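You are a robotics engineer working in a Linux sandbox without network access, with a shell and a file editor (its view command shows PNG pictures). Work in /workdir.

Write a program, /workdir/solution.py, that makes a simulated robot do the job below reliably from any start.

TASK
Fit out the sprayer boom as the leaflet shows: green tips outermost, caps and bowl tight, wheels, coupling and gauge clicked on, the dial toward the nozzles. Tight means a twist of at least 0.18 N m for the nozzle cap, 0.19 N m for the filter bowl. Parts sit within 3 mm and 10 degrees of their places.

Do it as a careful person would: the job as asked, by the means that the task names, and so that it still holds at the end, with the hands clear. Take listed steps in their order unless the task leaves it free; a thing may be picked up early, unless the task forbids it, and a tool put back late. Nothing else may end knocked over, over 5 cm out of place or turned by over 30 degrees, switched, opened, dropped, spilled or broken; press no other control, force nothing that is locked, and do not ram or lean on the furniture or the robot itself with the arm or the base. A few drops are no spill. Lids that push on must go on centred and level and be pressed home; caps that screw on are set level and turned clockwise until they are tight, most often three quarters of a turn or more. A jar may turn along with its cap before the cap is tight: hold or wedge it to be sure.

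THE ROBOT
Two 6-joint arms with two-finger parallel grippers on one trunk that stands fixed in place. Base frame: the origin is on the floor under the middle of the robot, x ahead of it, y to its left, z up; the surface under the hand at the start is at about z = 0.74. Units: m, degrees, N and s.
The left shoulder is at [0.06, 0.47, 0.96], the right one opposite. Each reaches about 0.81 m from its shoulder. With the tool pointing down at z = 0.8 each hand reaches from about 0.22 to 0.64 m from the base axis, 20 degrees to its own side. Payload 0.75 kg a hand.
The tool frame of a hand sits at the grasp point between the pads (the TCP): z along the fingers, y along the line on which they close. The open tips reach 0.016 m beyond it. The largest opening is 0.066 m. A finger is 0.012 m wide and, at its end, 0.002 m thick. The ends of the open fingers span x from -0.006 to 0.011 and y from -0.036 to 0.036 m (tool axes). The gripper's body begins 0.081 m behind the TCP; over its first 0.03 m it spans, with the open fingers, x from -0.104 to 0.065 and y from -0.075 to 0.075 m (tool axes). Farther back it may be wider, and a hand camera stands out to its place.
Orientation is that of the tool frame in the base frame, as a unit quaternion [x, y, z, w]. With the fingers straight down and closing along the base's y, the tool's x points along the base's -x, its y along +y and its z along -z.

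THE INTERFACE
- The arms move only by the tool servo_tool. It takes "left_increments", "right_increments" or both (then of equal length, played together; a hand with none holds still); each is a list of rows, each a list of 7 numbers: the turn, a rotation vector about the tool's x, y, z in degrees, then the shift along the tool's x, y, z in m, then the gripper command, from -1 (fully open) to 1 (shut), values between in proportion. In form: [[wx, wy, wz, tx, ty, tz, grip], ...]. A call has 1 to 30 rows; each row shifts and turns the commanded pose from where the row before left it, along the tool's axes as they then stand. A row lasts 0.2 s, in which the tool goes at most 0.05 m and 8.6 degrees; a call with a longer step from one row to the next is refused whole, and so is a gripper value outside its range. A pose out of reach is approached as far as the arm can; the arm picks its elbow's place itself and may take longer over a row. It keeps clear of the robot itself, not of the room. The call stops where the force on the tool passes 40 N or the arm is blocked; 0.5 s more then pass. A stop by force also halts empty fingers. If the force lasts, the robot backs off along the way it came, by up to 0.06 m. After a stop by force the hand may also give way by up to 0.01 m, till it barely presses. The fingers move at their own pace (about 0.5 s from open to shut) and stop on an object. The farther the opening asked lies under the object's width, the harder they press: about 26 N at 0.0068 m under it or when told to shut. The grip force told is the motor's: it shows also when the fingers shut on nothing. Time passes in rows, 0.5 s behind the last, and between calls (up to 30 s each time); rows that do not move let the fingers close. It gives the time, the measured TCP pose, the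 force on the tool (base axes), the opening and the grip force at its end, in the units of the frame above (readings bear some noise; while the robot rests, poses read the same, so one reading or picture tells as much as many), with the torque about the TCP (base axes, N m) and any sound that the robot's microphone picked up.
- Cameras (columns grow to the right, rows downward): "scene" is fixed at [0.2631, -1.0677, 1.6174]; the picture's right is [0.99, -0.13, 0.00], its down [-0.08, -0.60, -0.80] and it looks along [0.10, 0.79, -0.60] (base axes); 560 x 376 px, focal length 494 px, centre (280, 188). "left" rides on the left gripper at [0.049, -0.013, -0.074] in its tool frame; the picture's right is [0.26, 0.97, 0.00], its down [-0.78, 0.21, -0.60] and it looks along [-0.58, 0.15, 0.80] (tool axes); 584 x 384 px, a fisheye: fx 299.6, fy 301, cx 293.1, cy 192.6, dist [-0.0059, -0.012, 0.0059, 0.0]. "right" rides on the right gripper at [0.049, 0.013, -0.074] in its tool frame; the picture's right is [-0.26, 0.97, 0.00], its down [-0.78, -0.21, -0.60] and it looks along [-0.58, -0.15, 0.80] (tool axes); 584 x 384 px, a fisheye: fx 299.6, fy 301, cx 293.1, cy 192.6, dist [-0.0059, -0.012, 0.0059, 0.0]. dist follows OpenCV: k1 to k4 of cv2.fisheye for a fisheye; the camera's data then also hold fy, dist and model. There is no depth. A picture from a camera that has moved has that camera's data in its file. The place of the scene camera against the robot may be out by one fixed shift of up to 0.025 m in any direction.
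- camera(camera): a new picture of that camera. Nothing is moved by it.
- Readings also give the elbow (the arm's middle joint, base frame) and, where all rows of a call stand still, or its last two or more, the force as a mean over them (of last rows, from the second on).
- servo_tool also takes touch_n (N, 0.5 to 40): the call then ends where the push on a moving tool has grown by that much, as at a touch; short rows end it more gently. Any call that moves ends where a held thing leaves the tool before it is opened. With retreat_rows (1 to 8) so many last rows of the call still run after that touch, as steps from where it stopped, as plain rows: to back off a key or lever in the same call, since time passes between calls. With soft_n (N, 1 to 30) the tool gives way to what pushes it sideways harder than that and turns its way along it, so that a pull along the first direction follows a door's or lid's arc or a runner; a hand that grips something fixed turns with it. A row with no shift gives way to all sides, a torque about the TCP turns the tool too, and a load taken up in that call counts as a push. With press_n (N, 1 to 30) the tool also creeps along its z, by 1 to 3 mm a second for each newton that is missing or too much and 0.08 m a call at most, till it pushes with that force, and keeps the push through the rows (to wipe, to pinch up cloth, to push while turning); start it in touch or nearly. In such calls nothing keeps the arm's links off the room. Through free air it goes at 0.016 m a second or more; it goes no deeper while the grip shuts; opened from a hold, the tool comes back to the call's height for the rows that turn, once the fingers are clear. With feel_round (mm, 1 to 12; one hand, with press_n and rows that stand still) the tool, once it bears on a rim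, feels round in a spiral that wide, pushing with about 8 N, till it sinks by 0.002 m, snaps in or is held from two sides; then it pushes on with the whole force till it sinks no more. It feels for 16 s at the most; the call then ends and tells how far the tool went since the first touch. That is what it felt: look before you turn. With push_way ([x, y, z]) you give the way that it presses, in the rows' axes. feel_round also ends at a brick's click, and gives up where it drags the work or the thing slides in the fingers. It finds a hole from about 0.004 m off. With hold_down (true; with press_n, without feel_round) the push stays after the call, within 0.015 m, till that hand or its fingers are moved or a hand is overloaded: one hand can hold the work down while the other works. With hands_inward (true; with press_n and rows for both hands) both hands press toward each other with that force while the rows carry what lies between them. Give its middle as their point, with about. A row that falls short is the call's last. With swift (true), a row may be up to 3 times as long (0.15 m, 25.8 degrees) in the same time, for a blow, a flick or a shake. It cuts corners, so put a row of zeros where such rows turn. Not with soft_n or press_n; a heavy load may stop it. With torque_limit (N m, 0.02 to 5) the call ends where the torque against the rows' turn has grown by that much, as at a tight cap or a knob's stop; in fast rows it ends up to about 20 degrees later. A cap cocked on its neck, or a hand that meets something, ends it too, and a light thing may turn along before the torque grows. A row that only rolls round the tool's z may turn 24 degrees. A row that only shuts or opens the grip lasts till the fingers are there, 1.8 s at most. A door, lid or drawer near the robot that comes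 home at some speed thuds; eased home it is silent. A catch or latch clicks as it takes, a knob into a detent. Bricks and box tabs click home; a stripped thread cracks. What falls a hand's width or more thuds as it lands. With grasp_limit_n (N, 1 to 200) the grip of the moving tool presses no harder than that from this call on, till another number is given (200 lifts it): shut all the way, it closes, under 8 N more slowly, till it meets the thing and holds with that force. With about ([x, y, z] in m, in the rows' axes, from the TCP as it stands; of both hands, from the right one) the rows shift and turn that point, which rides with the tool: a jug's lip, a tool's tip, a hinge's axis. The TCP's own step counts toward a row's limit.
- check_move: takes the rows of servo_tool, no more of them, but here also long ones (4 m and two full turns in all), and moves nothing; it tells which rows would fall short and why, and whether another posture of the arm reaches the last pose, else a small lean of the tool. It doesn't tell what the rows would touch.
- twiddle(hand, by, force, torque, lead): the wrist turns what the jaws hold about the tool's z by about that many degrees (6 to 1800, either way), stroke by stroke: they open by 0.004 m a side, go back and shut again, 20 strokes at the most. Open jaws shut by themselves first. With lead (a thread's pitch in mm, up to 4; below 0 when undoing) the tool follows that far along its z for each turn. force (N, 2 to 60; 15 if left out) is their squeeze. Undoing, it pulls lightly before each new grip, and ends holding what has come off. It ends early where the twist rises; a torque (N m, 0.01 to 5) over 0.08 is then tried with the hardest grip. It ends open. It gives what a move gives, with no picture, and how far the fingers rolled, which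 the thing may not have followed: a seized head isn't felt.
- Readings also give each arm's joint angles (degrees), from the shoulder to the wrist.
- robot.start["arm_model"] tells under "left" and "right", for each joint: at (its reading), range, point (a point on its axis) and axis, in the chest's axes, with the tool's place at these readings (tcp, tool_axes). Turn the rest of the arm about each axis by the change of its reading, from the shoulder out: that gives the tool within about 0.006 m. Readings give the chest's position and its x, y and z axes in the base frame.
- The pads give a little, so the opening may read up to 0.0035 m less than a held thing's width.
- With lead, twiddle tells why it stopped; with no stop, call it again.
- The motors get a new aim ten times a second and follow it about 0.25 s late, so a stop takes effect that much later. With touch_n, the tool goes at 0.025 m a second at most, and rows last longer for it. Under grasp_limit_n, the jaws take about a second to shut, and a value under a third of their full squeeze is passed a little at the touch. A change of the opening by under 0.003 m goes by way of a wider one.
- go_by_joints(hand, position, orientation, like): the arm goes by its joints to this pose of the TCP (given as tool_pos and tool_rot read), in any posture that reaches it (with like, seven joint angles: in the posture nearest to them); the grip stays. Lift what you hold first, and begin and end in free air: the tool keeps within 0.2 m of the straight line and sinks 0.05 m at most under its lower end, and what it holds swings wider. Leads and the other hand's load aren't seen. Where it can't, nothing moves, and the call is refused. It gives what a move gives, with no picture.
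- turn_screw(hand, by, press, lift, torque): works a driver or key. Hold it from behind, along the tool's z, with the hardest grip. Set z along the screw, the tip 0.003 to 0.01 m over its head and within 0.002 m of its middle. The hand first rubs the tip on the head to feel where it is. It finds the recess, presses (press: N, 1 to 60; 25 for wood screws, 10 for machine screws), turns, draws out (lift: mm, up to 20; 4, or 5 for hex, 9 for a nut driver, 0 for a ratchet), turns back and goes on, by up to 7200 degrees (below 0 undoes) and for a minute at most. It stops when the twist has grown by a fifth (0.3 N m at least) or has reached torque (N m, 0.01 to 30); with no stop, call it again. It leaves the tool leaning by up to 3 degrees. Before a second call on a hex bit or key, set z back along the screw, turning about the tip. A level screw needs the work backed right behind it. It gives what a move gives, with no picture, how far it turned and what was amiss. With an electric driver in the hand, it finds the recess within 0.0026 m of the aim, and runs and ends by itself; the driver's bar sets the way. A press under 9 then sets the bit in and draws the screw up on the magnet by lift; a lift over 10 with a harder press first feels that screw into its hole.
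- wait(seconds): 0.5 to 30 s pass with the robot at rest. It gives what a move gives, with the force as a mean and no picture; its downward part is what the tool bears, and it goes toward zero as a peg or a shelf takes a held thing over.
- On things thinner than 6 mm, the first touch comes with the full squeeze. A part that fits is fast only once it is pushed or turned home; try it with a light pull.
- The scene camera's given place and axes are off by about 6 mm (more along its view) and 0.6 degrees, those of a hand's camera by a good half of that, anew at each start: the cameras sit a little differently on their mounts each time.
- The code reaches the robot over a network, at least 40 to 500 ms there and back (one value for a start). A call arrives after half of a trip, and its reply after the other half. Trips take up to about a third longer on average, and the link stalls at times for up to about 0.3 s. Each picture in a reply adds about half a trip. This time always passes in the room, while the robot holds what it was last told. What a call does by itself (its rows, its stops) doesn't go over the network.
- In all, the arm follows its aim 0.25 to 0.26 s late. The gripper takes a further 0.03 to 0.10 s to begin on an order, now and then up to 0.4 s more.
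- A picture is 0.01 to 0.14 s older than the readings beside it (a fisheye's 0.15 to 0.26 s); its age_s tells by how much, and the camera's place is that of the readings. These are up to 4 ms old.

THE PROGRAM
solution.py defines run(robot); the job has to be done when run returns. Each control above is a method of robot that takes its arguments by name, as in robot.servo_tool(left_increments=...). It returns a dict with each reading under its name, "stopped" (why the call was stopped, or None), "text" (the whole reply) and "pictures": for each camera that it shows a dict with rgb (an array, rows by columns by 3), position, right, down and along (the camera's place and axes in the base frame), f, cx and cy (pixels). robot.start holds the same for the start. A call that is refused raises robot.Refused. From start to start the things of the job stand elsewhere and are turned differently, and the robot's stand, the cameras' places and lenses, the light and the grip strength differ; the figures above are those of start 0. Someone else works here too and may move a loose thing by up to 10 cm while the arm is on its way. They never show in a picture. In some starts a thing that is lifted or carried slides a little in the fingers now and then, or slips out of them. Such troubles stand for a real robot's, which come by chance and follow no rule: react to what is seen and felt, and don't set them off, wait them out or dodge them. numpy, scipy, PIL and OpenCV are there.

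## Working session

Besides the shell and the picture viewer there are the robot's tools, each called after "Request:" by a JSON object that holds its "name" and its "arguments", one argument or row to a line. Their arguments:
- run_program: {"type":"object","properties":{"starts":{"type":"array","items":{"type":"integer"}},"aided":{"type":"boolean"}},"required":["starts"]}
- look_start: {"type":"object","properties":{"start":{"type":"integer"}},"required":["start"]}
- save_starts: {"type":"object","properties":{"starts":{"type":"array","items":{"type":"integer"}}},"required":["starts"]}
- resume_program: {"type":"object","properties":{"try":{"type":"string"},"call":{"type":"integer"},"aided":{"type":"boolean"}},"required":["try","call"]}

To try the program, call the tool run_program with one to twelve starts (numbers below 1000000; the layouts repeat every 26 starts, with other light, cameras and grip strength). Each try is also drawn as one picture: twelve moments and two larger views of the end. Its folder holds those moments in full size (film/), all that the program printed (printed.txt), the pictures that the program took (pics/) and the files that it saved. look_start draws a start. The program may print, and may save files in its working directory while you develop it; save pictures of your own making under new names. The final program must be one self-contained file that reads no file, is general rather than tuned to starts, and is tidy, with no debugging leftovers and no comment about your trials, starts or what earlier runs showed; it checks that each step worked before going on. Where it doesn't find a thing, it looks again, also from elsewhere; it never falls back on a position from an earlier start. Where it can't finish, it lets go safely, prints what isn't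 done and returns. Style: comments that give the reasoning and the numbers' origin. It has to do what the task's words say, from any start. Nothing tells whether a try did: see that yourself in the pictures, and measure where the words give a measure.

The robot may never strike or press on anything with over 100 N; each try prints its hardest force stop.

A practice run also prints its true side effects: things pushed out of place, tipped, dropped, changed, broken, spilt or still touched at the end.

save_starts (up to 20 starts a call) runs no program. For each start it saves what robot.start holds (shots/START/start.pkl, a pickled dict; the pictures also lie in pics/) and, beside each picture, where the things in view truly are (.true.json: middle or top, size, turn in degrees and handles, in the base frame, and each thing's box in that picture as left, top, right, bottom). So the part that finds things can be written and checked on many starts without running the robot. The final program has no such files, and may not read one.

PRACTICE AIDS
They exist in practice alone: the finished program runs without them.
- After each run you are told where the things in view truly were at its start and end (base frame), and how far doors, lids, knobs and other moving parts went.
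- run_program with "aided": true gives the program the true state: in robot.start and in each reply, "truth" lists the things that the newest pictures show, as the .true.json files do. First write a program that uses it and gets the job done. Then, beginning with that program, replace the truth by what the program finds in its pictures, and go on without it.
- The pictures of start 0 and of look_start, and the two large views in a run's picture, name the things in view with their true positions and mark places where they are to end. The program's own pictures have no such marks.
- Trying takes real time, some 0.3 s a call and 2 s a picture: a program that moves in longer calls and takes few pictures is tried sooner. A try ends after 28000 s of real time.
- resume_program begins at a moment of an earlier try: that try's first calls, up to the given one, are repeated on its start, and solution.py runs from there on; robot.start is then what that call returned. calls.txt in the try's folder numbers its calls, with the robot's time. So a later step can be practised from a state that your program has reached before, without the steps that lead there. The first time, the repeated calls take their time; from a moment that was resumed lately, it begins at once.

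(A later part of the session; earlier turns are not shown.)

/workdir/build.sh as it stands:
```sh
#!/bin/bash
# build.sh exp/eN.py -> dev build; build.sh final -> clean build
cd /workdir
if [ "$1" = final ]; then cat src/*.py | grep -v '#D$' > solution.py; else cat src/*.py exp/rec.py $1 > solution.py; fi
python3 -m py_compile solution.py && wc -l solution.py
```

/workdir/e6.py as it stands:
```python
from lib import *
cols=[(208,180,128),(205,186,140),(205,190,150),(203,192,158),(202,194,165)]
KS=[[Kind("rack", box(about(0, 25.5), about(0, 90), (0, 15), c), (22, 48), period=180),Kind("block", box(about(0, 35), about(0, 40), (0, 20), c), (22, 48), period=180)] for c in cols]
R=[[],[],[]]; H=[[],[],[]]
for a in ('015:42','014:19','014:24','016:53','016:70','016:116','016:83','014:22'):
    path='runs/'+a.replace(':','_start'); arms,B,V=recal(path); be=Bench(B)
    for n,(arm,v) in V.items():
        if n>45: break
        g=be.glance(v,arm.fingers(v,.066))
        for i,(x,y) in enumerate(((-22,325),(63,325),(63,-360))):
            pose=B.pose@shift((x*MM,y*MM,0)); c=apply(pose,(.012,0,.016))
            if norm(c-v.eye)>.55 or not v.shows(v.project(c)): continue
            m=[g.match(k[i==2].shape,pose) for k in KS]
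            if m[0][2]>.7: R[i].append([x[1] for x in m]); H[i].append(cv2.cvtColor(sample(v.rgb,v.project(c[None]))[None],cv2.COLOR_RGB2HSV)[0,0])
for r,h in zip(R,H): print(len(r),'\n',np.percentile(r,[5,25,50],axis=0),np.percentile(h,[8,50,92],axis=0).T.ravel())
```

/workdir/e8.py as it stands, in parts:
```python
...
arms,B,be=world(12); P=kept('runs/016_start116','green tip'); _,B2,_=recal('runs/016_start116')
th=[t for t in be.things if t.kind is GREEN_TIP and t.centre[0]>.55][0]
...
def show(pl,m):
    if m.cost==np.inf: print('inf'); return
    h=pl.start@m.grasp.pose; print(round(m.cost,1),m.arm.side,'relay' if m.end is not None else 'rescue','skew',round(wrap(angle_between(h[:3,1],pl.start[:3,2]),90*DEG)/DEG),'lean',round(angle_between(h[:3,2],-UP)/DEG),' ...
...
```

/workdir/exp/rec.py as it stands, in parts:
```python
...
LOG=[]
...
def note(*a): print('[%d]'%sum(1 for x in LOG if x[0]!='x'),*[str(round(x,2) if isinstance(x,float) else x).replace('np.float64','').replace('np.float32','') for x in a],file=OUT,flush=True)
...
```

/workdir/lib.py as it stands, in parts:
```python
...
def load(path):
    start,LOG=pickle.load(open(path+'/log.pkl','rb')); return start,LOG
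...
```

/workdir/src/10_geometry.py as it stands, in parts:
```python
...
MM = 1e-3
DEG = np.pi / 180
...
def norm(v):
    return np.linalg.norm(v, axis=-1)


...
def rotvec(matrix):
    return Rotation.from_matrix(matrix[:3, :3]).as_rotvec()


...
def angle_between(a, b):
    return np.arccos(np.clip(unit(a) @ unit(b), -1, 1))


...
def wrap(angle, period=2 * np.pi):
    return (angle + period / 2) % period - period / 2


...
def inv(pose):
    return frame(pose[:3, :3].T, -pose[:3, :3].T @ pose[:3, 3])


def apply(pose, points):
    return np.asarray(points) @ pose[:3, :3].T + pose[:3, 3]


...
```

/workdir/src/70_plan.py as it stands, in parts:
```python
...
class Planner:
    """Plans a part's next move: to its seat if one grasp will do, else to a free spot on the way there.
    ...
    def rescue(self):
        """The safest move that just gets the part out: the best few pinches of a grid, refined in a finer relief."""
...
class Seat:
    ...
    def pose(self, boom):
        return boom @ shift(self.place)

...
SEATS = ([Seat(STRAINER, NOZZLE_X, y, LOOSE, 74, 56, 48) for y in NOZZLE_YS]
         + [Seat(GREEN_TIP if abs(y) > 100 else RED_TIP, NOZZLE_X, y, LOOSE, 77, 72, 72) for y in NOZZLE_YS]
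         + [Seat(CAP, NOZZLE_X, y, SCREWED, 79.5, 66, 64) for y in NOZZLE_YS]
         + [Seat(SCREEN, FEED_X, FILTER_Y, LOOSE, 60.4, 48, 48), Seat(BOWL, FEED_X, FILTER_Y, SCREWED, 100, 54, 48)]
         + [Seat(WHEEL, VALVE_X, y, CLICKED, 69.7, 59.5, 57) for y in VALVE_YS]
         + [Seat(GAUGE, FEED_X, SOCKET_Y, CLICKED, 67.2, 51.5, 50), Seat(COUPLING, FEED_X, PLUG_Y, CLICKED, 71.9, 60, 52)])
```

```bash
cd /workdir && cat src/75_crew.py; cat exp/rec.py exp/e6.py
```

```text
# ---------------------------------------------------------------- moving about and looking round

class Crew:
    """Both arms at the bench. One works at a time, while the other waits at its side."""

    CRUISE = TABLE_Z + 90 * MM      # above the tallest loose thing, wherever it may have been put
    LOOKOUT = TABLE_Z + 215 * MM

    def __init__(self, robot):
        self.arms = [Arm(robot, "left"), Arm(robot, "right")]
        self.boom = Boom(self.arms)
        self.bench = Bench(self.boom)
        self.away = list(self.arms)     # the arms that are not parked
        self.outlooks = []

    def relief(self, but=None):
        return Relief(self.bench.fixtures() + self.bench.loose(but))

    def travel(self, arm, goal, load=np.zeros((0, 3)), rest=2):
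        """Straight up, across by the joints and straight down. load: points of what the hand holds."""
        for other in [other for other in self.away if other is not arm]:
            self.park(other)
        self.away = [arm]
        self._fly(arm, goal, load, rest)

    def park(self, arm):
        self._fly(arm, frame(facing(0), (0.28, 1.2 * arm.shoulder[1], 1.0)), np.zeros((0, 3)), 0)
        self.away = [other for other in self.away if other is not arm]

    def _fly(self, arm, goal, load, rest):
        far = norm(level((goal - arm.goal)[:3, 3])) > 0.05
        if far:
            arm.touch_up = np.eye(4)
        start = arm.goal
        first, last = arm.angles_for(start), arm.angles_for(goal)
        count = int(max(norm((goal - start)[:3, 3]) / 0.03, abs(last - first).max() / (6 * DEG))) + 1
        shares = (1 - np.cos(np.linspace(0, np.pi, count + 1))) / 2
        path = [arm.touch_up @ arm.hand_for(first + share * (last - first), arm.error) for share in shares]
        if self.boom.pose is not None:
            relief, points = self.relief(), np.r_[hand_skin(arm.opening), hand_skin(arm.width), load]
            needs = [hand[2, 3] + max(relief.rise(here) + 14 * MM, far * self.CRUISE - here[:, 2].min())
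                     for hand in path for here in [apply(hand, points)]]
            if any(need > hand[2, 3] for need, hand in zip(needs, path)):
                path = [raised(hand, max(0, max(needs) - hand[2, 3])) for hand in path]
                path = straight(start, path[0], 20 * MM) + path + straight(path[-1], goal, 20 * MM)
        arm.follow(path, rest)

    def outlook(self, arm, place, heading, lean=0.0):
        """A hand pose at this place, leaning outward as far as its reach asks; None if it is too far."""
        outward = unit(np.cross(place - arm.shoulder, UP))
        for extra in np.arange(0, 30, 4) * DEG:
            hand = frame(rot(outward * extra) @ facing(heading, lean), place)
            if arm.strain(hand) < 0.6:
                return hand
        return None

    def calibrate(self):
        """Each arm looks at the boom in varied postures, which shows the errors of its readings."""
        views = []
        for arm in self.arms:
            side, mine, used, found = np.sign(arm.shoulder[1]), [], 0, 0
            # x, y toward the arm's own side, height over the bench, heading toward that side, lean
            for x, y, z, heading, lean in ((0.27, 0.1, 0.26, 0, 0), (0.36, 0.0, 0.2, -50, 20), (0.42, 0.2, 0.19, -70, 0),
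                                           (0.5, 0.15, 0.18, -120, 0), (0.46, 0.1, 0.26, 0, 0), (0.42, 0.05, 0.17, -20, 20),
                                           (0.33, 0.1, 0.19, 20, 0), (0.4, 0.12, 0.15, -45, 10), (0.3, 0.25, 0.26, -20, 0),
                                           (0.3, -0.05, 0.24, -20, 10), (0.45, 0.3, 0.24, -90, 0)):
                hand = self.outlook(arm, np.array([x, side * y, TABLE_Z + z]), side * heading * DEG, lean * DEG)
                if hand is not None and found < 8:
                    with contextlib.suppress(Trouble):      # the view from where it stops is as good
                        self.travel(arm, hand)
                    mine.append(arm.look())
                    if used or len(mine) >= 3 and arm.find_mount(mine[-3:]):
                        found += sum(self.boom.sight(arm, view) for view in mine[used:])
                        used = len(mine)
            if found < 4:
                raise Trouble(f"the {arm.side} camera does not find the boom")
            views += [(arm, view) for view in mine]
            note('cal', arm.side, found, len(mine), arm.error[:9] / DEG, arm.error[9:] / MM, arm.mount[:3, 3] / MM)  #D
        views = [(view, arm.fingers(view)) for arm, view in views for view in [arm.placed(view)]]
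        for view, fingers in views:
            if self.bench.leaflet_edges < 60 and view.shows(view.project(apply(self.boom.pose, 0.22 * EX))):
                self.bench.find_leaflet(view, fingers)
        return [self.bench.glance(view, fingers) for view, fingers in views]

    def chances(self, view, depth):
        """For each spot of the bench, the chance that a view reveals a thing there."""
        pixels, way = view.project(self.spots), self.spots - view.eye
        seen = view.shows(pixels, 15) & (sample(cv2.erode(np.minimum(depth, 9), np.ones((9, 9))), pixels) > norm(way))
        return (seen * np.interp(norm(way), (0.35, Bench.SIGHT), (0.6, 0))
                * np.interp(np.arccos(-unit(way)[:, 2]) / DEG, (12, 25, 50, 65), (0.2, 1, 1, 0.4)))    # glare, or hidden

    def plan_outlooks(self, sample_view):
        for arm in self.arms:
            for x, y, heading in grid((0.27, 0.37, 0.47, 0.56), np.arange(-0.6, 0.61, 0.12), np.arange(-135, 136, 45) * DEG):
                hand = self.outlook(arm, np.array([x, y, self.LOOKOUT]), heading)
                if hand is not None:
                    view = sample_view.moved(hand @ arm.mount)
                    depth = view.render([arm.fingers(view), *self.bench.fixtures()], 8)[0]
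                    self.outlooks.append((arm, hand, self.chances(view, depth)))

    def search(self, unseen, done, lost=(), looks_left=14):
        """Looks from wherever most of the likely spots come into sight, until done() holds."""
        fresh = np.ones(len(self.outlooks))
        for _ in range(looks_left):
            if done():
                break
            effort = [0.6 + norm((hand - arm.goal)[:3, 3]) + 0.4 * (arm not in self.away) for arm, hand, _ in self.outlooks]
            wanted = unseen + sum(8 * (norm(level(self.spots - thing.centre)) < 20 * MM)
                                  for thing in self.bench.things if not thing.sure)
            best = np.argmax(fresh * [chances @ wanted for _, _, chances in self.outlooks] / effort)
            (arm, hand, chances), fresh[best] = self.outlooks[best], 0
            with contextlib.suppress(Trouble):
                self.open_up(arm)
                self.travel(arm, hand)
            self.bench.notice(self.glance(arm), lost)
            unseen *= 1 - chances
            note('  search', arm.side, hand[:2, 3], unseen.mean().round(2), [sum(t.sure and t.kind is k for t in self.bench.things) for k in Bench.KINDS])  #D
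        return done()

    def view(self, arm, others=()):
        """A new view, its colours set by the bench and, near the boom, its place by the boom."""
        view = arm.look()
        self.bench.balance(view, arm.fingers(view))
        if self.boom.near(arm.hand[:3, 3], 90 * MM):
            view = self.boom.touch_up(arm, view, [*others, *self.bench.fixtures()[1:], *self.bench.loose()])
        return view

    def glance(self, arm, others=()):
        view = self.view(arm, others)
        return self.bench.glance(view, arm.fingers(view))

    def over(self, hand):
        """The pose straight over a hand's, at which its fingers are free to open and shut."""
        points = apply(hand, np.concatenate([hand_skin(share * FULL_OPENING) for share in (0, 0.5, 1)]))
        return raised(hand, self.relief().rise(points) + 15 * MM)

    def open_up(self, arm):
        """Has an empty hand open wide with its next move; first lifts it to where that sweeps nothing over."""
        if arm.opening < FULL_OPENING:
            over = self.over(arm.goal)
            if over[2, 3] > arm.goal[2, 3] + 5 * MM:
                arm.go(over, 7 * MM)
            arm.opening = FULL_OPENING

    def stand_back(self, arm, point, near):
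        """Takes the camera to where it sees a point aslant, and from another side than at a pose close by."""
        self.open_up(arm)
        solids, options = self.bench.fixtures() + self.bench.loose(), []
        for heading in np.arange(0, 360, 20) * DEG:
            place = level(point - 0.09 * yaw_matrix(heading)[:, 0]) + UP * max(self.CRUISE + 12 * MM, point[2] + 45 * MM)
            hand = self.outlook(arm, place, heading)
            if hand is not None:
                view = arm.view.moved(hand @ arm.mount)
                pixels = view.project(point + 8 * MM * np.r_[np.eye(3), -np.eye(3)])
                depths = view.expect(pixels, [arm.fingers(view, FULL_OPENING), *solids])[0]
                hidden = 1 - np.mean(view.shows(pixels, 20) & (depths > norm(point - view.eye) - 30 * MM))
                alike = max(0.0, 1 - angle_between(view.eye - point, apply(near, arm.mount[:3, 3]) - point) / (30 * DEG))
                way = abs(arm.angles_for(hand) - arm.angles_for(near)).max()
                options.append((arm.strain(hand) + 5 * hidden + 3 * alike + way, hand))
        relief = Relief(solids)
        for _, hand in sorted(options, key=lambda option: option[0]):
            rise = relief.rise(apply(hand, hand_skin(FULL_OPENING))) + 15 * MM
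            if rise < 40 * MM:
                return self.travel(arm, raised(hand, max(0, rise)))
        raise Trouble(f"the {arm.side} camera gets no view")

    def stock(self, kind):
        return [thing for thing in self.bench.things if thing.kind is kind and thing.sure]

    def survey(self):
        """Finds the boom, the parts and what else stands about."""
        glances = self.calibrate()
        self.spots = apply(self.boom.pose, grid(np.arange(-0.21, 0.27, 0.015), np.arange(-0.57, 0.58, 0.015), [22 * MM]))
        self.plan_outlooks(glances[0].view)
        unseen = np.ones(len(self.spots))
        for glance in glances:
            self.bench.notice(glance)
            unseen *= 1 - self.chances(glance.view, glance.depth)
        kinds = [seat.kind for seat in SEATS]
        self.search(unseen, lambda: all(len(self.stock(kind)) >= kinds.count(kind) for kind in kinds))
import pickle, time, traceback
LOG=[]
np.set_printoptions(suppress=True,linewidth=220,precision=2)
OUT=open('note.txt','w')
def note(*a): print('[%d]'%sum(1 for x in LOG if x[0]!='x'),*[str(round(x,2) if isinstance(x,float) else x).replace('np.float64','').replace('np.float32','') for x in a],file=OUT,flush=True)
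class Rec:
    def __init__(s,robot): s._r=robot; s.start=robot.start; s.Refused=robot.Refused
    def __getattr__(s,n):
        def f(**k):
            r=getattr(s._r,n)(**k); c=dict(r)
            c['pictures']={c_:dict(p,rgb=cv2.imencode('.jpg',np.asarray(p['rgb']),[1,97,cv2.IMWRITE_JPEG_SAMPLING_FACTOR,cv2.IMWRITE_JPEG_SAMPLING_FACTOR_444])[1]) for c_,p in r.get('pictures',{}).items()}
            LOG.append((n,k,c))
            ex=[l for l in r['text'].split('\n') if not l.startswith(('left_','right_','chest','time_s','taken','stops so far','left joints allow','right joints allow'))]
            if ex: note('   !',' | '.join(ex)[:330])
            return r
        return f
main=run
def run(robot):
    t=time.time()
    try: main(Rec(robot))
    except Exception: note(traceback.format_exc()); print(traceback.format_exc()[-500:])
    finally:
        note('real',round(time.time()-t),'cpu',round(time.process_time())); pickle.dump((robot.start,LOG),open('log.pkl','wb'))
def keep(view,thing): LOG.append(('x',view.pose,[(thing.kind.name,thing.pose)],view.angles))
def true(p):
    T=[e for e in LOG if e[0]=='camera'][-1][2].get('truth')
    if not T: return ''
    t=min(T,key=lambda t:norm(t['centre']-p))
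    return 'TRUE %s z%s tilt %d yaw %d'%(np.round((t['centre']-p)/MM,1),np.round((np.array(t['foot_top_z'])-TABLE_Z)/MM),t['tilt'],t['yaw']) if norm(t['centre']-p)<.03 else 'TRUE none'
```

```bash
cd /workdir && cat e8.py; cat d2.py; cat edit.py; cat src/25_parts.py; cat story.sh rng.sh
```

```text
from d2 import *
arms,B,be=world(12); P=kept('runs/016_start116','green tip'); _,B2,_=recal('runs/016_start116')
th=[t for t in be.things if t.kind is GREEN_TIP and t.centre[0]>.55][0]
be.things=[t for t in be.things if t is th or t.kind not in (STRAINER,GREEN_TIP,RED_TIP)]
be.fitted={q:Thing(q.kind,q.pose(B.pose)) for q in SEATS[:7]}
def show(pl,m):
    if m.cost==np.inf: print('inf'); return
    h=pl.start@m.grasp.pose; print(round(m.cost,1),m.arm.side,'relay' if m.end is not None else 'rescue','skew',round(wrap(angle_between(h[:3,1],pl.start[:3,2]),90*DEG)/DEG),'lean',round(angle_between(h[:3,2],-UP)/DEG),'ytilt',h[2,1].round(2),'tip',m.grasp.pose[:3,3]/MM,'open',round(m.grasp.opening/MM,1),'strain',round(m.arm.strain(h),1),'z',((h[2,3]-TABLE_Z)/MM).round(1))
if __name__=='__main__':
  for n,drop in ((355,None),(404,None),(404,GAUGE)):
    th.pose=B.pose@inv(B2.pose)@[p for m,v,p in P if m==n][0]; be.things=[t for t in be.things if t.kind is not drop]
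    print(n,th.centre.round(3).tolist(),th.pose[:3,2]); pl=Planner(arms,be,th,SEATS[7]); print([p.costs.min() for p in pl.picks]); show(pl,pl.rescue())
from lib import *
K={k.name:k for k in Bench.KINDS}
RUNS={1:'013_start27',2:'013_start28',4:'013_start30',5:'013_start31',12:'013_start38',17:'013_start43',18:'013_start44',6:'013_start6',13:'013_start13',14:'013_start14',15:'013_start15',16:'013_start16',7:'012_start7',9:'012_start9',10:'012_start10',11:'012_start11'}
def world(s):
    path='runs/'+RUNS[s]; f=path+'/things.pkl'
    if not os.path.exists(f):
        arms,B,V=recal(path); be=Bench(B); C=calls(path)
        n0=int([l for l in open(path+'/note.txt') if 'surveyed' in l][0].split(']')[0][1:])
        W=[V[n] for n in V if n<=n0]
        for a,v in W:
            if be.leaflet_edges<60 and v.shows(v.project(apply(B.pose,.22*EX))): be.find_leaflet(v,a.fingers(v))
        for a,v in W: be.notice(be.glance(v,a.fingers(v)))
        X=[e[2][0] for k in C if isinstance(k,tuple) for e in C[k]]
        for t in be.things:
            for name,p in X:
                if name==t.kind.name and norm(apply(p,t.kind.shape.centre)-t.centre)<.012: t.pose=p; break
        pickle.dump((load(path)[0],[p for _,p in be.leaflet],[(t.kind.name,t.pose) for t in be.things if t.sure]),open(f,'wb'))
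    start,l,t=pickle.load(open(f,'rb')); arms=[Arm(Fake(start),h) for h in('left','right')]; B=Boom(arms); be=Bench(B)
    B.pose,c=pickle.load(open(path+'/cal.pkl','rb'))
    for a,(e,m) in zip(arms,c): a.error,a.mount=e,m
    be.leaflet=[(LEAFLET,p) for p in l]; be.things=[Thing(K[n],p) for n,p in t]
    return arms,B,be
if __name__=='__main__':
  for s in map(int,sys.argv[1:]):
    arms,B,be=world(s)
    print(s,'boom',B.pose[:2,3],[(t.kind.name,*(apply(inv(B.pose),t.centre)[:2]/MM).round().astype(int).tolist(),'' if t.standing else 'L') for t in be.things if be.ground(t.centre)==TABLE_Z+10*MM])
def sub(f,a,b):
    s=open(f).read(); assert s.count(a)==1,(f,a,s.count(a)); open(f,'w').write(s.replace(a,b))
def span(f,a,b,new):
    "replace from a up to (not including) b; b None = end"
    s=open(f).read(); assert s.count(a)==1,(f,a,s.count(a)); i=s.index(a); j=s.index(b,i+1) if b else len(s); open(f,'w').write(s[:i]+new+s[j:])
import glob
G,M,P,V,A,B,BE=[glob.glob('/workdir/src/%d*'%n)[0] for n in(10,20,25,30,40,50,60)]
PL,J='/workdir/src/70_plan.py','/workdir/src/80_job.py'

C='/workdir/src/75_crew.py'


BLUE, RED, GREEN, YELLOW, ORANGE = (75, 125, 198), (218, 60, 48), (90, 140, 65), (232, 188, 58), (228, 115, 48)
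MESH, SMOKE, GREY, RIM, WOOD = (170, 170, 172), (118, 112, 102), (142, 144, 150), (275, 275, 275), (203, 191, 156)


class Kind:
    """A sort of loose thing. Its frame is under its middle as it stands, z up its axis.

    hue: the range of hues (degrees) that gives it away, or None for a dark thing.
    period: the turn about z after which it looks the same again, 0 if it is round.
    rests: (tilt, spin) in degrees of the other ways in which it can lie.
    pinch: the height at which it is gripped. grips: (spin, width) of each way to grip it.
    """

    def __init__(self, name, pieces, hue, period=0, rests=(), pinch=0, grips=()):
        self.name, self.hue, self.period, self.pinch = name, hue, period * DEG, pinch * MM
        self.shape = Shape(pieces, max(1.5 * MM, Shape(pieces, 2 * MM).radius / 18))
        self.height = self.shape.points[:, 2].max()
        self.grips = [(spin * DEG, width * MM) for spin, width in grips]
        self.round = len(grips) > 20
        self.rests = [self.laid(pitch_matrix(tilt * DEG) @ yaw_matrix(spin * DEG)) for tilt, spin in [(0, 0), *rests]]

    def laid(self, turn):
        """So turned, with its middle over the origin and its lowest point at 0."""
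        return frame(turn, -level(turn @ self.shape.centre) - UP * (self.shape.points @ turn[2]).min())

    def yaws(self, rest, step):
        period = self.period if abs(rest[2, 2]) > 0.99 else 2 * np.pi
        return np.linspace(0, period, max(1, round(period / step)), endpoint=False)


def all_round(width):
    return [(spin, width) for spin in range(0, 360, 12)]


def tip_kind(name, colour, hue):
    profile = [colour, (0, 0), (3.8, 0), (3.8, 5), (10, 5), (10, 7.6), (5.9, 7.6), (5.9, 20.5), (4.3, 22.2),
               (1.1, 22.2), BLACK, (0, 22.2)]
    return Kind(name, lathe(profile), hue, rests=[(107, 0), (39, 0), (180, 0)], pinch=16.5, grips=all_round(11.8))


GREEN_TIP, RED_TIP = tip_kind("green tip", GREEN, (75, 160)), tip_kind("red tip", RED, (-15, 13))
STRAINER = Kind(
    "strainer",
    lathe([BLUE, (0, 0), (7, 0), (7, 3), (6.7, 3), MESH, (6.7, 19.5), BLUE, (6.9, 19.5), (6.9, 26.3), (10.5, 26.3),
           (10.5, 28), (9.9, 28.6), (4.9, 28.6), (35, 65, 120), (4.9, 20), (0, 20)]),
    (195, 235), rests=[(83, 0), (180, 0)], pinch=27.4, grips=all_round(21))
CAP = Kind(
    "cap",
    lathe([(90, 65, 15), (0, 16), (12, 16), (12, 0), YELLOW, (15.5, 0), (15.5, 17.7), (228, 210, 105),
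           (14.5, 18.7), (6.5, 18.7), (6.5, 18), (65, 45, 15), (0, 18)])
    + box((15, 20.7), (-1.9, 1.9), (1.8, 17.3), YELLOW) + box((-20.7, -15), (-1.9, 1.9), (1.8, 17.3), YELLOW),
    (39, 68), period=180, rests=[(180, 0), (90, 45), (90, -45)], pinch=11,
    grips=[(side + spin, 31) for side in (0, 180) for spin in range(-42, 43, 14)])     # clear of the wings
SCREEN = Kind(
    "filter screen",
    lathe([BLACK, (0, 0), (10.9, 0), WHITE, (12.5, 0), (12.5, 4), (14.5, 4), (14.5, 6), (13.5, 6), MESH, (13.5, 48),
           RIM, (14.5, 48), (14.5, 52), (10.9, 52), FINGER, (0, 52)]),
    None, rests=[(90, 0)], pinch=44, grips=all_round(27))
BOWL = Kind(
    "filter bowl",
    lathe([BLACK, (0, 20), (18, 20), (18, 0), SMOKE, (22.3, 0), (22.3, 12), (21.6, 12.5), (21.6, 57), (18, 61), (0, 61)]),
    None, rests=[(90, 0), (180, 0)], pinch=47, grips=all_round(43))
WHEEL = Kind(
    "valve wheel",
    lathe([(70, 10, 8), (0, 0), (4, 0), RED, (7.9, 0), (7.9, 12.2)])
    + [piece for lobe in (0, 60, 120) for piece in hull(
        np.array([(i * x, j * y, z) for i in (1, -1) for j in (1, -1) for z in (12.2, 21.4)
                  for x, y in ((16.7, 1.4), (11.85, 6.85))]) @ yaw_matrix(lobe * DEG), RED)],
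    (-15, 13), period=60, rests=[(180, 0), (59, 30), (90, 30)], pinch=16.8, grips=all_round(32))
GAUGE = Kind(       # the dial faces its -x
    "gauge",
    lathe([BRASS, (0, 0), (5.7, 0), (5.7, 28)])
    + lathe([FINGER, (0, -11.1), (23.5, -11.1), (25, -9.6), (25, 9.6), (23.5, 11.1), (22.4, 11.1), STEEL, (0, 11.1)],
            (0, 0, 51.3), -EX),
    None, period=360, rests=[(90, 0), (90, 180)], pinch=53, grips=[(0, 50), (180, 50), (90, 22), (270, 22)])
COUPLING = Kind(
    "coupling",
    lathe([BLACK, (0, 0), (7.3, 0), ORANGE, (13.3, 0), (13.3, 20), (10.7, 20), GREY, (10.7, 26), (7.3, 26), (7.3, 36),
           (5.2, 46), (0, 46)]),
    (12, 31), rests=[(90, 0), (106, 0)], pinch=15, grips=all_round(26.6))
RACK = Kind("rack", box(about(0, 25.5), about(0, 90), (0, 15), WOOD), (22, 64), period=180)
BLOCK = Kind("block", box(about(0, 35), about(0, 40), (0, 20), WOOD), (22, 64), period=180)
#!/bin/bash
# story.sh run start from to
W=260 ./rng.sh $1 $2 $3 $4 "${5:-pick|TROUBLE|held|moved|shut|heard}" | sed -E 's/ z\[[^]]*\]//; s/dfoot \[[^]]*\] //; s/ yaw.*//; s/moved \[[^]]*\] \[[^]]*\]/moved/; s/TROUBLE (.{38}).*/T: \1/; s/(red|green) tip //; s/(0\.[0-9])[0-9]([] ])/\1\2/g4'
#!/bin/bash
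# rng.sh run start from to [regex]  -> notes between call numbers
awk -v a=$3 -v b=$4 -F'[][]' '$2>=a && $2<=b' runs/$1_start$2/note.txt | sed -E 's/\[ */[/g; s/ *\]/]/g; s/; the commanded.*//; s/([0-9]{2}\.[0-9]|[1-9]\.[0-9])[0-9]/\1/g' | tr -s ' ' | grep -E "${5:-.}" | cut -c1-${W:-170}
```

```bash
cd /workdir && cat src/40_arm.py
```

```text
# ---------------------------------------------------------------- an arm

class Trouble(Exception):
    """A step did not work out."""


DOWNWARD = np.diag([-1.0, 1.0, -1.0])


def facing(heading, lean=0.0):
    """A hand whose camera looks along a heading, its fingers leaning that way."""
    return rot(UP * heading) @ rot(-EY * lean) @ DOWNWARD


def camera_pose(picture):
    axes = np.array([picture["right"], picture["down"], picture["along"]]).T
    return frame(Rotation.from_matrix(axes).as_matrix(), picture["position"])


def straight(start, end, step, turn=6 * DEG):
    """Evenly spaced poses from one to another."""
    way, about_axis = (end - start)[:3, 3], rotvec(end @ inv(start))
    count = int(max(norm(way) / step, norm(about_axis) / turn)) + 1
    return [frame(rot(about_axis * i / count) @ start[:3, :3], start[:3, 3] + way * i / count) for i in range(1, count + 1)]


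class Arm:
    """One arm: its chain, the errors of its readings, and moves of its hand.

    The angles are: turn of the base, lean of the upper arm from upright, bend
    of the elbow from straight, then the wrist's roll, pitch and roll.
    """

    STIFFNESS = np.array([100, 265, 227, 40, 75, 22])   # N m a radian, from the torques read against the joints' lag

    def __init__(self, robot, side):
        self.robot, self.side, self.reply = robot, side, robot.start
        model = robot.start["arm_model"][side]
        chest = frame(np.array(robot.start["chest axes"]).T, robot.start["chest position"])
        self.shoulder, elbow, wrist, tcp = apply(chest, [*np.array(model["point"])[[1, 3, 5]], model["tcp"]])
        self.upper, self.fore, self.last = norm(elbow - self.shoulder), norm(wrist - elbow), norm(tcp - wrist)
        upper = elbow - self.shoulder
        lean = np.arctan2(upper @ unit(level(wrist - self.shoulder)), upper[2])
        self.lean_limit = lean + (model["range"][1][1] - model["at"][1]) * DEG
        self.bounds = np.array([(-170, -90, 16, -170, 0, -173), (170, self.lean_limit / DEG - 1.2, 170, 170, 124, 173)]) * DEG
        self.tool = self.aim = self._tool_in(robot.start)
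        self.given_mounts = [inv(self.tool) @ camera_pose(robot.start["pictures"][side])]
        self.mount = inv(HAND_IN_TOOL) @ self.given_mounts[0]
        self.error = np.zeros(13)       # zeros of the joints, turn and shift of the hand, height of the base
        self.touch_up = np.eye(4)       # what the newest sight of the boom adds to that, near where it was had
        self.wanted = self.angles       # the angles at which the joints would rest, if nothing were in the way
        self.trend = np.zeros(6)        # the way that each joint last went, -1 to 1
        self.doubt = 99                 # of how far the joints rest from their aims, in units of their scatter squared
        self.push = 0.0                 # N with which it is told to press down
        self.latched = False            # whether the last sound heard was a snap, rather than the pop of one let go
        self.opening, self.view = FULL_OPENING, None

    # --- the chain

    def _tool_in(self, reply):
        return frame(Rotation.from_quat(reply[self.side + "_tool_rot"]).as_matrix(), reply[self.side + "_tool_pos"])

    def _chain(self, q):
        upper = yaw_matrix(q[0]) @ pitch_matrix(q[1])
        fore = upper @ pitch_matrix(q[2])
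        tool = fore @ yaw_matrix(q[3]) @ pitch_matrix(q[4]) @ yaw_matrix(q[5])
        return frame(tool, self.shoulder + self.upper * upper[:, 2] + self.fore * fore[:, 2] + self.last * tool[:, 2])

    def _angles(self, tool):
        x, y, z = tool[:3, 3] - self.last * tool[:3, 2] - self.shoulder
        cos = (x * x + y * y + z * z - self.upper ** 2 - self.fore ** 2) / (2 * self.upper * self.fore)
        base, bend = np.arctan2(y, x), np.arccos(min(1.0, max(-1.0, cos)))
        lean = np.arctan2(np.hypot(x, y), z) - np.arctan2(self.fore * np.sin(bend), self.upper + self.fore * np.cos(bend))
        w = (yaw_matrix(base) @ pitch_matrix(lean + bend)).T @ tool[:3, :3]
        return np.array([base, lean, bend, np.arctan2(w[1, 2], w[0, 2]),
                         np.arccos(min(1.0, max(-1.0, w[2, 2]))), np.arctan2(w[2, 1], -w[2, 0])])

    def hand_for(self, q, error):
        """Where the hand truly is when the joints read q."""
        return shift(UP * error[12]) @ self._chain(q + error[:6]) @ HAND_IN_TOOL @ frame(rot(error[6:9]), error[9:12])

    def angles_for(self, hand):
        """What the joints read when the hand truly is at this pose."""
        tool = hand @ inv(HAND_IN_TOOL @ frame(rot(self.error[6:9]), self.error[9:12]))
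        return self._angles(shift(-UP * self.error[12]) @ inv(self.touch_up) @ tool) - self.error[:6]

    def strain(self, hand):
        """How awkward a pose is for the arm: 0 at ease, about 1 near a joint's limit, 3 at it, infinite beyond.

        A nearly straight elbow or wrist counts as a limit, as the arm is unsteady there.
        """
        q = self.angles_for(hand) / DEG
        left = np.array([(self.lean_limit / DEG - 2 - q[1]) / 6, (q[2] - 18) / 30, (135 - q[2]) / 15, (115 - abs(q[3])) / 80,
                         (q[4] - 10) / 20, (120 - q[4]) / 15, (168 - abs(q[5])) / 60])
        if left.min() < 0 or hand[0, 3] - self.last * hand[0, 2] < 0.18:    # or the wrist is at the chest
            return np.inf
        used = 1 - np.minimum(left, 1)
        return (used ** 2 + 2 * used ** 8).sum()

    # --- readings

    @property
    def angles(self):
        return self._angles(self.tool)

    @property
    def hand(self):
        return self.touch_up @ self.hand_for(self.angles, self.error)

    @property
    def goal(self):
        """Where the hand was last sent."""
        return self.touch_up @ self.hand_for(self.wanted, self.error)

    @property
    def width(self):
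        return self.reply[self.side + "_width"]

    @property
    def force(self):
        return np.array(self.reply[self.side + "_contact_force"])

    def torque_about(self, point):
        """The twist on the hand about an upright axis, counter-clockwise."""
        return (self.reply[self.side + "_wrist_torque"] + np.cross((self.hand @ inv(HAND_IN_TOOL))[:3, 3] - point, self.force))[2]

    def fingers(self, view, width=None):
        """The fingers, as something that hides part of a view."""
        pieces = finger_pair(FINGER_WEDGE, width or self.width) + finger_pair(FINGER_ROOT, width or self.width)
        return Shape(pieces, 20 * MM), view.pose @ inv(self.mount)

    def placed(self, view):
        """An earlier view, placed by what is now known of the arm's errors."""
        return view.moved(self.hand_for(view.angles, self.error) @ self.mount)

    def _listen(self, text):
        for sound in re.findall(r"snap|click|pop", " ".join(re.findall(r"heard:.*", text))):
            self.latched = sound != "pop"

    def look(self):
        reply = self.robot.camera(camera=self.side)
        self._listen(reply["text"])
        picture = reply["pictures"][self.side]
        given = camera_pose(picture)
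        self.given_mounts.append(inv(self.tool) @ given)
        mount = np.median(self.given_mounts, axis=0)
        self.tool = given @ inv(frame(rot(rotvec(mount)), mount[:3, 3]))
        self.view = View(picture, self.hand @ self.mount, self.angles)
        return self.view

    def find_mount(self, views):
        """Places the camera on the hand, by where the open fingers show in its pictures; tells whether they do."""
        roots = [(Shape(finger_pair(FINGER_ROOT, FULL_OPENING), 20 * MM), np.eye(4))]
        wedges = Shape(finger_pair(FINGER_WEDGE, FULL_OPENING), 1.5 * MM)
        fit = Fit([(view.moved(self.mount), roots) for view in views], wedges, np.eye(4),
                  spread(*[1e-6] * 3, *[6 * MM] * 3), (30, 10, 3))
        note('mount', self.side, fit.share)  #D
        if fit.share > 0.4:
            self.mount = inv(fit.pose) @ self.mount
        return fit.share > 0.4

    # --- moves

    def _send(self, aims, **options):
        """Plays rows that lead the commanded pose through these; tells whether all of them ran."""
        rows, start = [], self.aim
        for end in aims:
            turn, way = rotvec(inv(start) @ end), end[:3, 3] - start[:3, 3]
            count = int(max(norm(turn) / (8.4 * DEG), norm(way) / 0.049)) + 1   # a row's limits
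            rows += [np.r_[turn / count / DEG, (start[:3, :3] @ rot(turn * i / count)).T @ way / count,
                           1 - 2 * self.opening / FULL_OPENING].tolist() for i in range(count)]
            start = end
        for first in range(0, len(rows), 30):
            self.reply = self.robot.servo_tool(**{self.side + "_increments": rows[first:first + 30]}, **options)
            self.tool = self._tool_in(self.reply)
            self._listen(self.reply["text"])
            if self.reply["stopped"] or "out of reach" in self.reply["text"]:
                self._rest_here()
                return False
        self.aim = start
        return True

    def _rest_here(self):
        self.aim, self.wanted, self.trend, self.push, self.doubt = self.tool, self.angles, np.zeros(6), 0.0, 99

    def _aim_for(self, q):
        """Friction makes each joint trail its aim, so it is aimed ahead by that much.

        The angles are from moves there and back; the shoulder's grows with the reach. Without
        this the joints would start one after the other, and a lift would begin with a 7 mm swerve.
        A push is shared out by the joints' levers; simply aiming lower would also push sideways.
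        """
        place = self.hand_for(q, self.error)[:3, 3]
        levers = np.array([self.hand_for(q + step, self.error)[2, 3] - place[2] for step in 1e-5 * np.eye(6)]) / 1e-5
        friction = np.array([0.3, 1.4 * norm(level(place - self.shoulder)), 0.32, 0.11, 0.12, 0.2]) * DEG
        return self._chain(q + self.trend * friction - self.push * levers / self.STIFFNESS)

    def follow(self, hands, rest=0, free=True, push=0.0, **options):
        """Takes the hand through these poses, one a row, then rests for some rows.

        Where a move in free air ends shows how the arm sags there, and later moves allow for that.
        Every move also scatters by about 0.7 mm, so the misses of short ones are averaged.
        """
        aims, start = [], self.wanted
        for hand in hands + hands[-1:] * max(rest, int(abs(push - self.push) / 2) + 1 - len(hands)):
            q = np.clip(self.angles_for(hand), *self.bounds)
            self.trend = np.clip(self.trend + (q - self.wanted) / (0.03 * DEG), -1, 1)
            self.wanted, self.push = q, self.push + np.clip(push - self.push, -2, 2)
            aims.append(self._aim_for(q))
        done = self._send(aims, **options)
        if free:
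            if not done or norm((self.hand - self.goal)[:3, 3]) > 30 * MM:
                self._rest_here()
                raise Trouble(f"the {self.side} arm was stopped on its way")
            self.doubt += 0.25 + (abs(self.wanted - start).max() / (10 * DEG)) ** 2
            self.doubt /= self.doubt + 1
            self.wanted = self.wanted + self.doubt * (self.angles - self.wanted)
            self.aim = self._aim_for(self.wanted)
        return done

    def go(self, hand, step=10 * MM, **options):
        return self.follow(straight(self.goal, hand, step), **options)

    def relax(self):
        """Eases the aim back to where the joints are, so that the hand neither presses on nor pulls."""
        self._send(straight(self.aim, self.tool, 4 * MM))
        aim = self.aim
        self._rest_here()
        self.aim = aim

    def settle(self, hand, within):
        """Goes to a pose, and again while the hand rests outside these bounds along its axes.

        A hand that is far off and does not budge, or is pushed up harder than friction explains, has met something.
        """
        last = np.inf
        for goes_left in range(3, -1, -1):
            self.go(hand, 3 * MM)
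            miss = (inv(hand) @ self.hand)[:3, 3]
            note('      settle', miss / MM, self.force)  #D
            if (abs(miss) < within).all():
                break
            if norm(miss) > 4 * MM and (norm(miss - last) < 0.8 * MM or self.force[2] > 12 or goes_left == 0):
                self.relax()
                raise Trouble(f"the {self.side} hand has met something")
            last = miss

    def set_opening(self, opening, **options):
        self.opening = min(opening, FULL_OPENING)
        self._send([self.aim], **options)
```

```bash
cd /workdir && export OMP_NUM_THREADS=1 && ./build.sh exp/e6.py && ls runs | grep -E "start(12|38|64|90|116)$"; for r in 016_start64 016_start116 015_start90 015_start38 015_start64; do [ -f runs/$r/note.txt ] && echo == $r && grep -E "pick green|TROUBLE" runs/$r/note.txt | cut -c1-150 | head -24; done; time python3 e8.py
```

```text
2291 solution.py
007_start12
013_start38
015_start64
015_start90
016_start116
016_start64
== 016_start64
[41] TROUBLE the right hand has met something
[110] TROUBLE the strainer at 150 mm along the boom does not go on
[240]   pick green tip [0.4  0.3  0.75] left direct 0.2 pitch 6 lean 6 open 19.8
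[326]   pick green tip [0.59 0.01 0.75] left relay 0 8.3 pitch 42 lean 42 open 19.8
[332]   pick green tip [0.59 0.01 0.75] left rescue 16.5 pitch 118 lean 31 open 24.34
[351]   pick green tip [0.35 0.1  0.75] left relay 38 8.1 pitch 97 lean 10 open 19.8
[372]   pick green tip [0.31 0.17 0.75] right direct 1.5 pitch 0 lean 39 open 19.8
[379]   pick green tip [0.31 0.18 0.75] right direct 1.7 pitch 12 lean 41 open 19.8
== 016_start116
[192] TROUBLE the left hand has met something
[197] TROUBLE in tidy_up the left hand has met something
[201] TROUBLE in tidy_up the left hand has met something
[206] TROUBLE in tidy_up the left hand has met something
[217] TROUBLE the strainer is no longer where it was
[227] TROUBLE the strainer is no longer where it was
[269]   pick green tip [0.4  0.3  0.75] left direct 0.2 pitch 6 lean 6 open 19.8
[350]   pick green tip [0.59 0.01 0.75] left rescue 8.9 pitch 42 lean 42 open 16.82
[355]   pick green tip [0.59 0.01 0.75] left rescue 16.4 pitch 118 lean 32 open 24.56
[368] TROUBLE the left arm was stopped on its way
[384] TROUBLE no hand gets at the green tip
[388] TROUBLE no hand gets at the green tip
[392] TROUBLE no hand gets at the green tip
[396] TROUBLE no hand gets at the green tip
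[400] TROUBLE no hand gets at the green tip
[404] TROUBLE no hand gets at the green tip
== 015_start90
[96] TROUBLE the strainer is no longer where it was
[211]   pick green tip [0.39 0.31 0.75] left direct 0.2 pitch 6 lean 6 open 19.8
[297]   pick green tip [0.58 0.02 0.75] left rescue 8.6 pitch 44 lean 43 open 16.91
[303]   pick green tip [0.59 0.02 0.75] left rescue 16.2 pitch 119 lean 31 open 24.39
[319]   pick green tip [0.35 0.1  0.75] left relay 107 7.9 pitch 111 lean 4 open 19.8
[341]   pick green tip [0.32 0.03 0.75] left relay 38 5.1 pitch 76 lean 31 open 19.8
[361]   pick green tip [0.32 0.1  0.75] right direct 0.9 pitch 12 lean 27 open 19.8
== 015_start64
[196]   pick green tip [0.4  0.3  0.75] left direct 0.2 pitch 6 lean 6 open 19.8
[287]   pick green tip [0.58 0.01 0.75] left rescue 8.9 pitch 44 lean 44 open 16.8
[293]   pick green tip [0.59 0.01 0.75] left rescue 16.3 pitch 119 lean 32 open 24.24
[307] TROUBLE the left hand has met something
[311] TROUBLE in tidy_up the left hand has met something
[317] TROUBLE in tidy_up the left hand has met something
[321] TROUBLE in tidy_up the left hand has met something
[332]   pick green tip [0.38 0.14 0.75] left rescue 11.0 pitch 100 lean 8 open 28.3
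[336]   pick green tip [0.38 0.14 0.75] left relay 39 5.1 pitch 83 lean 19 open 19.8
[353]   pick green tip [0.32 0.02 0.75] right direct 0.9 pitch 18 lean 21 open 19.8
355 [0.587, 0.014, 0.747] [ 0.88  0.35 -0.31]
[np.float64(inf), np.float64(inf)]
6.2 left rescue skew -23 lean 32 ytilt -0.4 tip [ 0.94 -1.11  9.04] open 24.4 strain 1.1 z 8.7
404 [0.686, -0.068, 0.749] [ 0.94 -0.09 -0.34]
[np.float64(inf), np.float64(inf)]
inf
404 [0.686, -0.068, 0.749] [ 0.94 -0.09 -0.34]
[np.float64(inf), np.float64(inf)]
inf
real	0m35.399s
user	0m34.664s
sys	0m0.688s
```

```bash
cd /workdir && export OMP_NUM_THREADS=1 && cat > e9.py <<'EOF'
from e8 import *
th.pose=B.pose@inv(B2.pose)@[p for m,v,p in P if m==355][0]
for tol in (22,12,7):
    Planner.skew=lambda self,turn,tol=tol: abs(wrap(angle_between(turn[:, 1], self.start[:3, 2]), 90 * DEG)) / (tol * DEG)
    pl=Planner(arms,be,th,SEATS[7]); print(tol,end=' '); show(pl,pl.rescue())
print((apply(inv(B.pose),th.centre)/MM).round(), B.pose[:3,3], rotvec(B.pose)/DEG)
print([(t.kind.name,((t.centre-th.centre)[:2]/MM).round().tolist()) for t in be.things if norm(t.centre-th.centre)<.15])
EOF
python3 e9.py; ./story.sh 016 116 345 385; ./story.sh 016 64 320 352
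```

```text
22 6.2 left rescue skew -23 lean 32 ytilt -0.4 tip [ 0.94 -1.11  9.04] open 24.4 strain 1.1 z 8.7
12 8.4 left rescue skew -20 lean 32 ytilt -0.42 tip [ 0.9  -1.3   9.96] open 24.7 strain 1.4 z 8.5
7 inf
[113.  96.   7.] [ 0.47 -0.08  0.74] [ 0.    0.   -0.22]
[('green tip', [0.0, 0.0]), ('gauge', [43.0, -107.0])]
[350] pick [0.59 0.01 0.75] left rescue 8.9 pitch 42 lean 42 open 16.8
[355] moved tilt 108 TRUE [-3.5 3.3 1.2] tilt 107
[355] pick [0.59 0.01 0.75] left rescue 16.4 pitch 118 lean 32 open 24.5
[359] moved tilt 104 TRUE [-3.6 2.3 1.] tilt 107
[366] shut 17.4 24.7 pinch [1.9 1.6 -0.39]
[368] ! stopped in row 15 (left hand): the held thing left the tool
[368] TROUBLE the left arm was stopped on its way
[384] moved tilt 107 TRUE [-4.9 2.3 0.6] tilt 107
[384] TROUBLE no hand gets at the green tip
[326] pick [0.59 0.01 0.75] left relay 0 8.3 pitch 42 lean 42 open 19.8
[332] moved tilt 108 TRUE [-2.9 3.9 1.] tilt 107
[332] pick [0.59 0.01 0.75] left rescue 16.5 pitch 118 lean 31 open 24.3
[336] moved tilt 106 TRUE [-2.7 2.7 0.5] tilt 107
[342] shut 14.0 33.4 pinch [0.61 1.1 -1.4]
[351] pick [0.35 0.1 0.75] left relay 38 8.1 pitch 97 lean 10 open 19.8
```

```bash
cd /workdir && export OMP_NUM_THREADS=1 && cat > e10.py <<'EOF'
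import pickle,sys,re,glob
for run in sys.argv[1:]:
  for path in sorted(glob.glob('runs/%s_start*'%run)):
    L=open(path+'/note.txt').read().split('\n'); start,LOG=pickle.load(open(path+'/log.pkl','rb')); C=[e for e in LOG if e[0]!='x']
    last=None
    for l in L:
        if ' pick ' in l: last=l
        if ' shut ' in l and last and 'rescue' in last:
            n=int(l.split(']')[0][1:]); side='left' if 'left' in last else 'right'
            print(path[5:],n,re.sub(r'\[[^]]*\]','',last)[:70].strip(),[(round(c[2][side+'_width']*1e3,1), 'X' if c[2]['stopped'] else '') for c in C[n-1:n+7] if c[0]!='camera'][:5].__str__().replace(", '')","").replace('(',''))
            last=None
EOF
python3 e10.py 015 016
```

```text
015_start37 59 pick green tip  left rescue 1.8 pitch 22 lean 22 open 16.82 [10.2, 10.2, 10.2, 10.2, 10.2]
015_start37 203 pick strainer  right rescue 12.4 pitch 74 lean 12 open 26.0 [19.1, 19.1, 19.1, 19.1, 19.1]
015_start39 53 pick red tip  right rescue 5.9 pitch 10 lean 9 open 17.49 [10.5, 10.5, 10.5, 0.0, 'X'), 0.0]
015_start42 83 pick red tip  right rescue 4.7 pitch 21 lean 21 open 16.71 [10.1, 10.1, 10.1, 10.1, 10.1]
015_start53 50 pick green tip  right rescue 2.2 pitch 28 lean 28 open 16.76 [10.6, 10.6, 10.6, 10.6, 10.6]
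015_start56 57 pick red tip  left rescue 4.8 pitch 10 lean 10 open 17.24 [10.8, 10.8, 10.7, 10.7, 10.7]
015_start56 305 pick red tip  left rescue 10.8 pitch 24 lean 24 open 16.97 [0.0, 0.0, 17.0, 17.0, 66.0]
015_start56 337 pick red tip  left rescue 17.2 pitch 124 lean 50 open 27.91 [20.5, 20.5, 20.5, 20.5, 20.5]
015_start57 232 pick green tip  left rescue 11.5 pitch 113 lean 15 open 25.12 [18.1, 18.1, 18.1, 18.1, 18.1]
015_start64 47 pick red tip  right rescue 5.0 pitch 11 lean 11 open 17.35 [10.5, 10.5, 10.5, 10.5, 10.5]
015_start64 301 pick green tip  left rescue 16.3 pitch 119 lean 32 open 24.24 [13.7, 13.7, 13.7, 13.7, 13.3]
015_start65 83 pick red tip  right rescue 6.1 pitch 9 lean 9 open 17.49 [10.4, 10.4, 10.4, 10.4, 10.4]
015_start69 757 pick coupling  right rescue 9.4 pitch 47 lean 47 open 19.6 [10.5, 10.5, 10.3, 10.3, 10.3]
015_start70 380 pick green tip  right rescue 6.8 pitch 26 lean 26 open 16.8 [10.2, 10.2, 10.2, 10.2, 10.2]
015_start90 55 pick red tip  right rescue 5.0 pitch 11 lean 11 open 17.48 [10.6, 10.6, 10.6, 10.6, 10.4]
015_start90 179 pick strainer  left rescue 10.0 pitch 52 lean 52 open 26.02 [19.6, 19.6, 19.6, 19.6, 19.6]
015_start90 310 pick green tip  left rescue 16.2 pitch 119 lean 31 open 24.39 [17.9, 17.9, 17.9, 17.9, 17.9]
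016_start105 48 pick green tip  right rescue 2.3 pitch 23 lean 23 open 16.79 [10.6, 10.6, 10.6, 10.6, 10.6]
016_start105 218 pick red tip  left rescue 11.0 pitch 103 lean 10 open 25.04 [18.4, 18.4, 18.4, 18.4, 18.4]
016_start109 242 pick green tip  left rescue 11.7 pitch 126 lean 20 open 25.05 [18.3, 18.3, 18.3, 18.3, 18.3]
016_start116 61 pick red tip  right rescue 4.6 pitch 11 lean 11 open 17.32 [10.7, 10.7, 10.7, 10.7, 10.7]
016_start116 184 pick strainer  left rescue 10.3 pitch 51 lean 51 open 26.04 [19.7, 19.7, 19.7, 19.7, 19.7]
016_start116 366 pick green tip  left rescue 16.4 pitch 118 lean 32 open 24.56 [17.4, 17.2, 0.0, 'X'), 0.0, 25.0]
016_start122 365 pick green tip  right rescue 6.9 pitch 26 lean 26 open 16.83 [10.2, 10.2, 10.2, 10.2, 10.2]
016_start53 52 pick green tip  right rescue 2.2 pitch 23 lean 23 open 16.81 [10.6, 10.6, 10.6, 10.6, 10.6]
016_start56 52 pick red tip  left rescue 4.8 pitch 10 lean 10 open 17.24 [10.7, 10.7, 10.7, 10.7, 10.7]
016_start56 81 pick red tip  left rescue 6.0 pitch 25 lean 25 open 16.89 [10.9, 10.7, 10.7, 10.7, 10.6]
016_start57 270 pick green tip  left rescue 11.6 pitch 117 lean 17 open 25.02 [18.1, 18.1, 18.1, 18.1, 18.1]
016_start64 51 pick red tip  right rescue 5.0 pitch 15 lean 15 open 17.44 [10.5, 10.5, 10.5, 10.5, 10.5]
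016_start64 207 pick strainer  left rescue 10.7 pitch 53 lean 53 open 25.98 [19.5, 19.5, 19.5, 19.5, 19.5]
016_start64 342 pick green tip  left rescue 16.5 pitch 118 lean 31 open 24.34 [14.0, 14.0, 14.0, 14.0, 14.0]
016_start70 345 pick green tip  right rescue 6.9 pitch 26 lean 26 open 16.8 [10.5, 10.5, 10.5, 10.5, 10.5]
016_start79 49 pick green tip  right rescue 2.0 pitch 25 lean 25 open 16.74 [10.6, 10.6, 10.6, 10.6, 10.6]
016_start79 238 pick red tip  left rescue 10.8 pitch 107 lean 9 open 25.01 [18.5, 18.5, 18.5, 18.5, 18.5]
016_start83 233 pick green tip  left rescue 11.6 pitch 119 lean 20 open 25.1 [18.2, 18.2, 18.2, 18.2, 18.2]
016_start96 314 pick green tip  right rescue 6.9 pitch 26 lean 26 open 16.8 [10.4, 10.4, 10.4, 10.4, 10.4]
```

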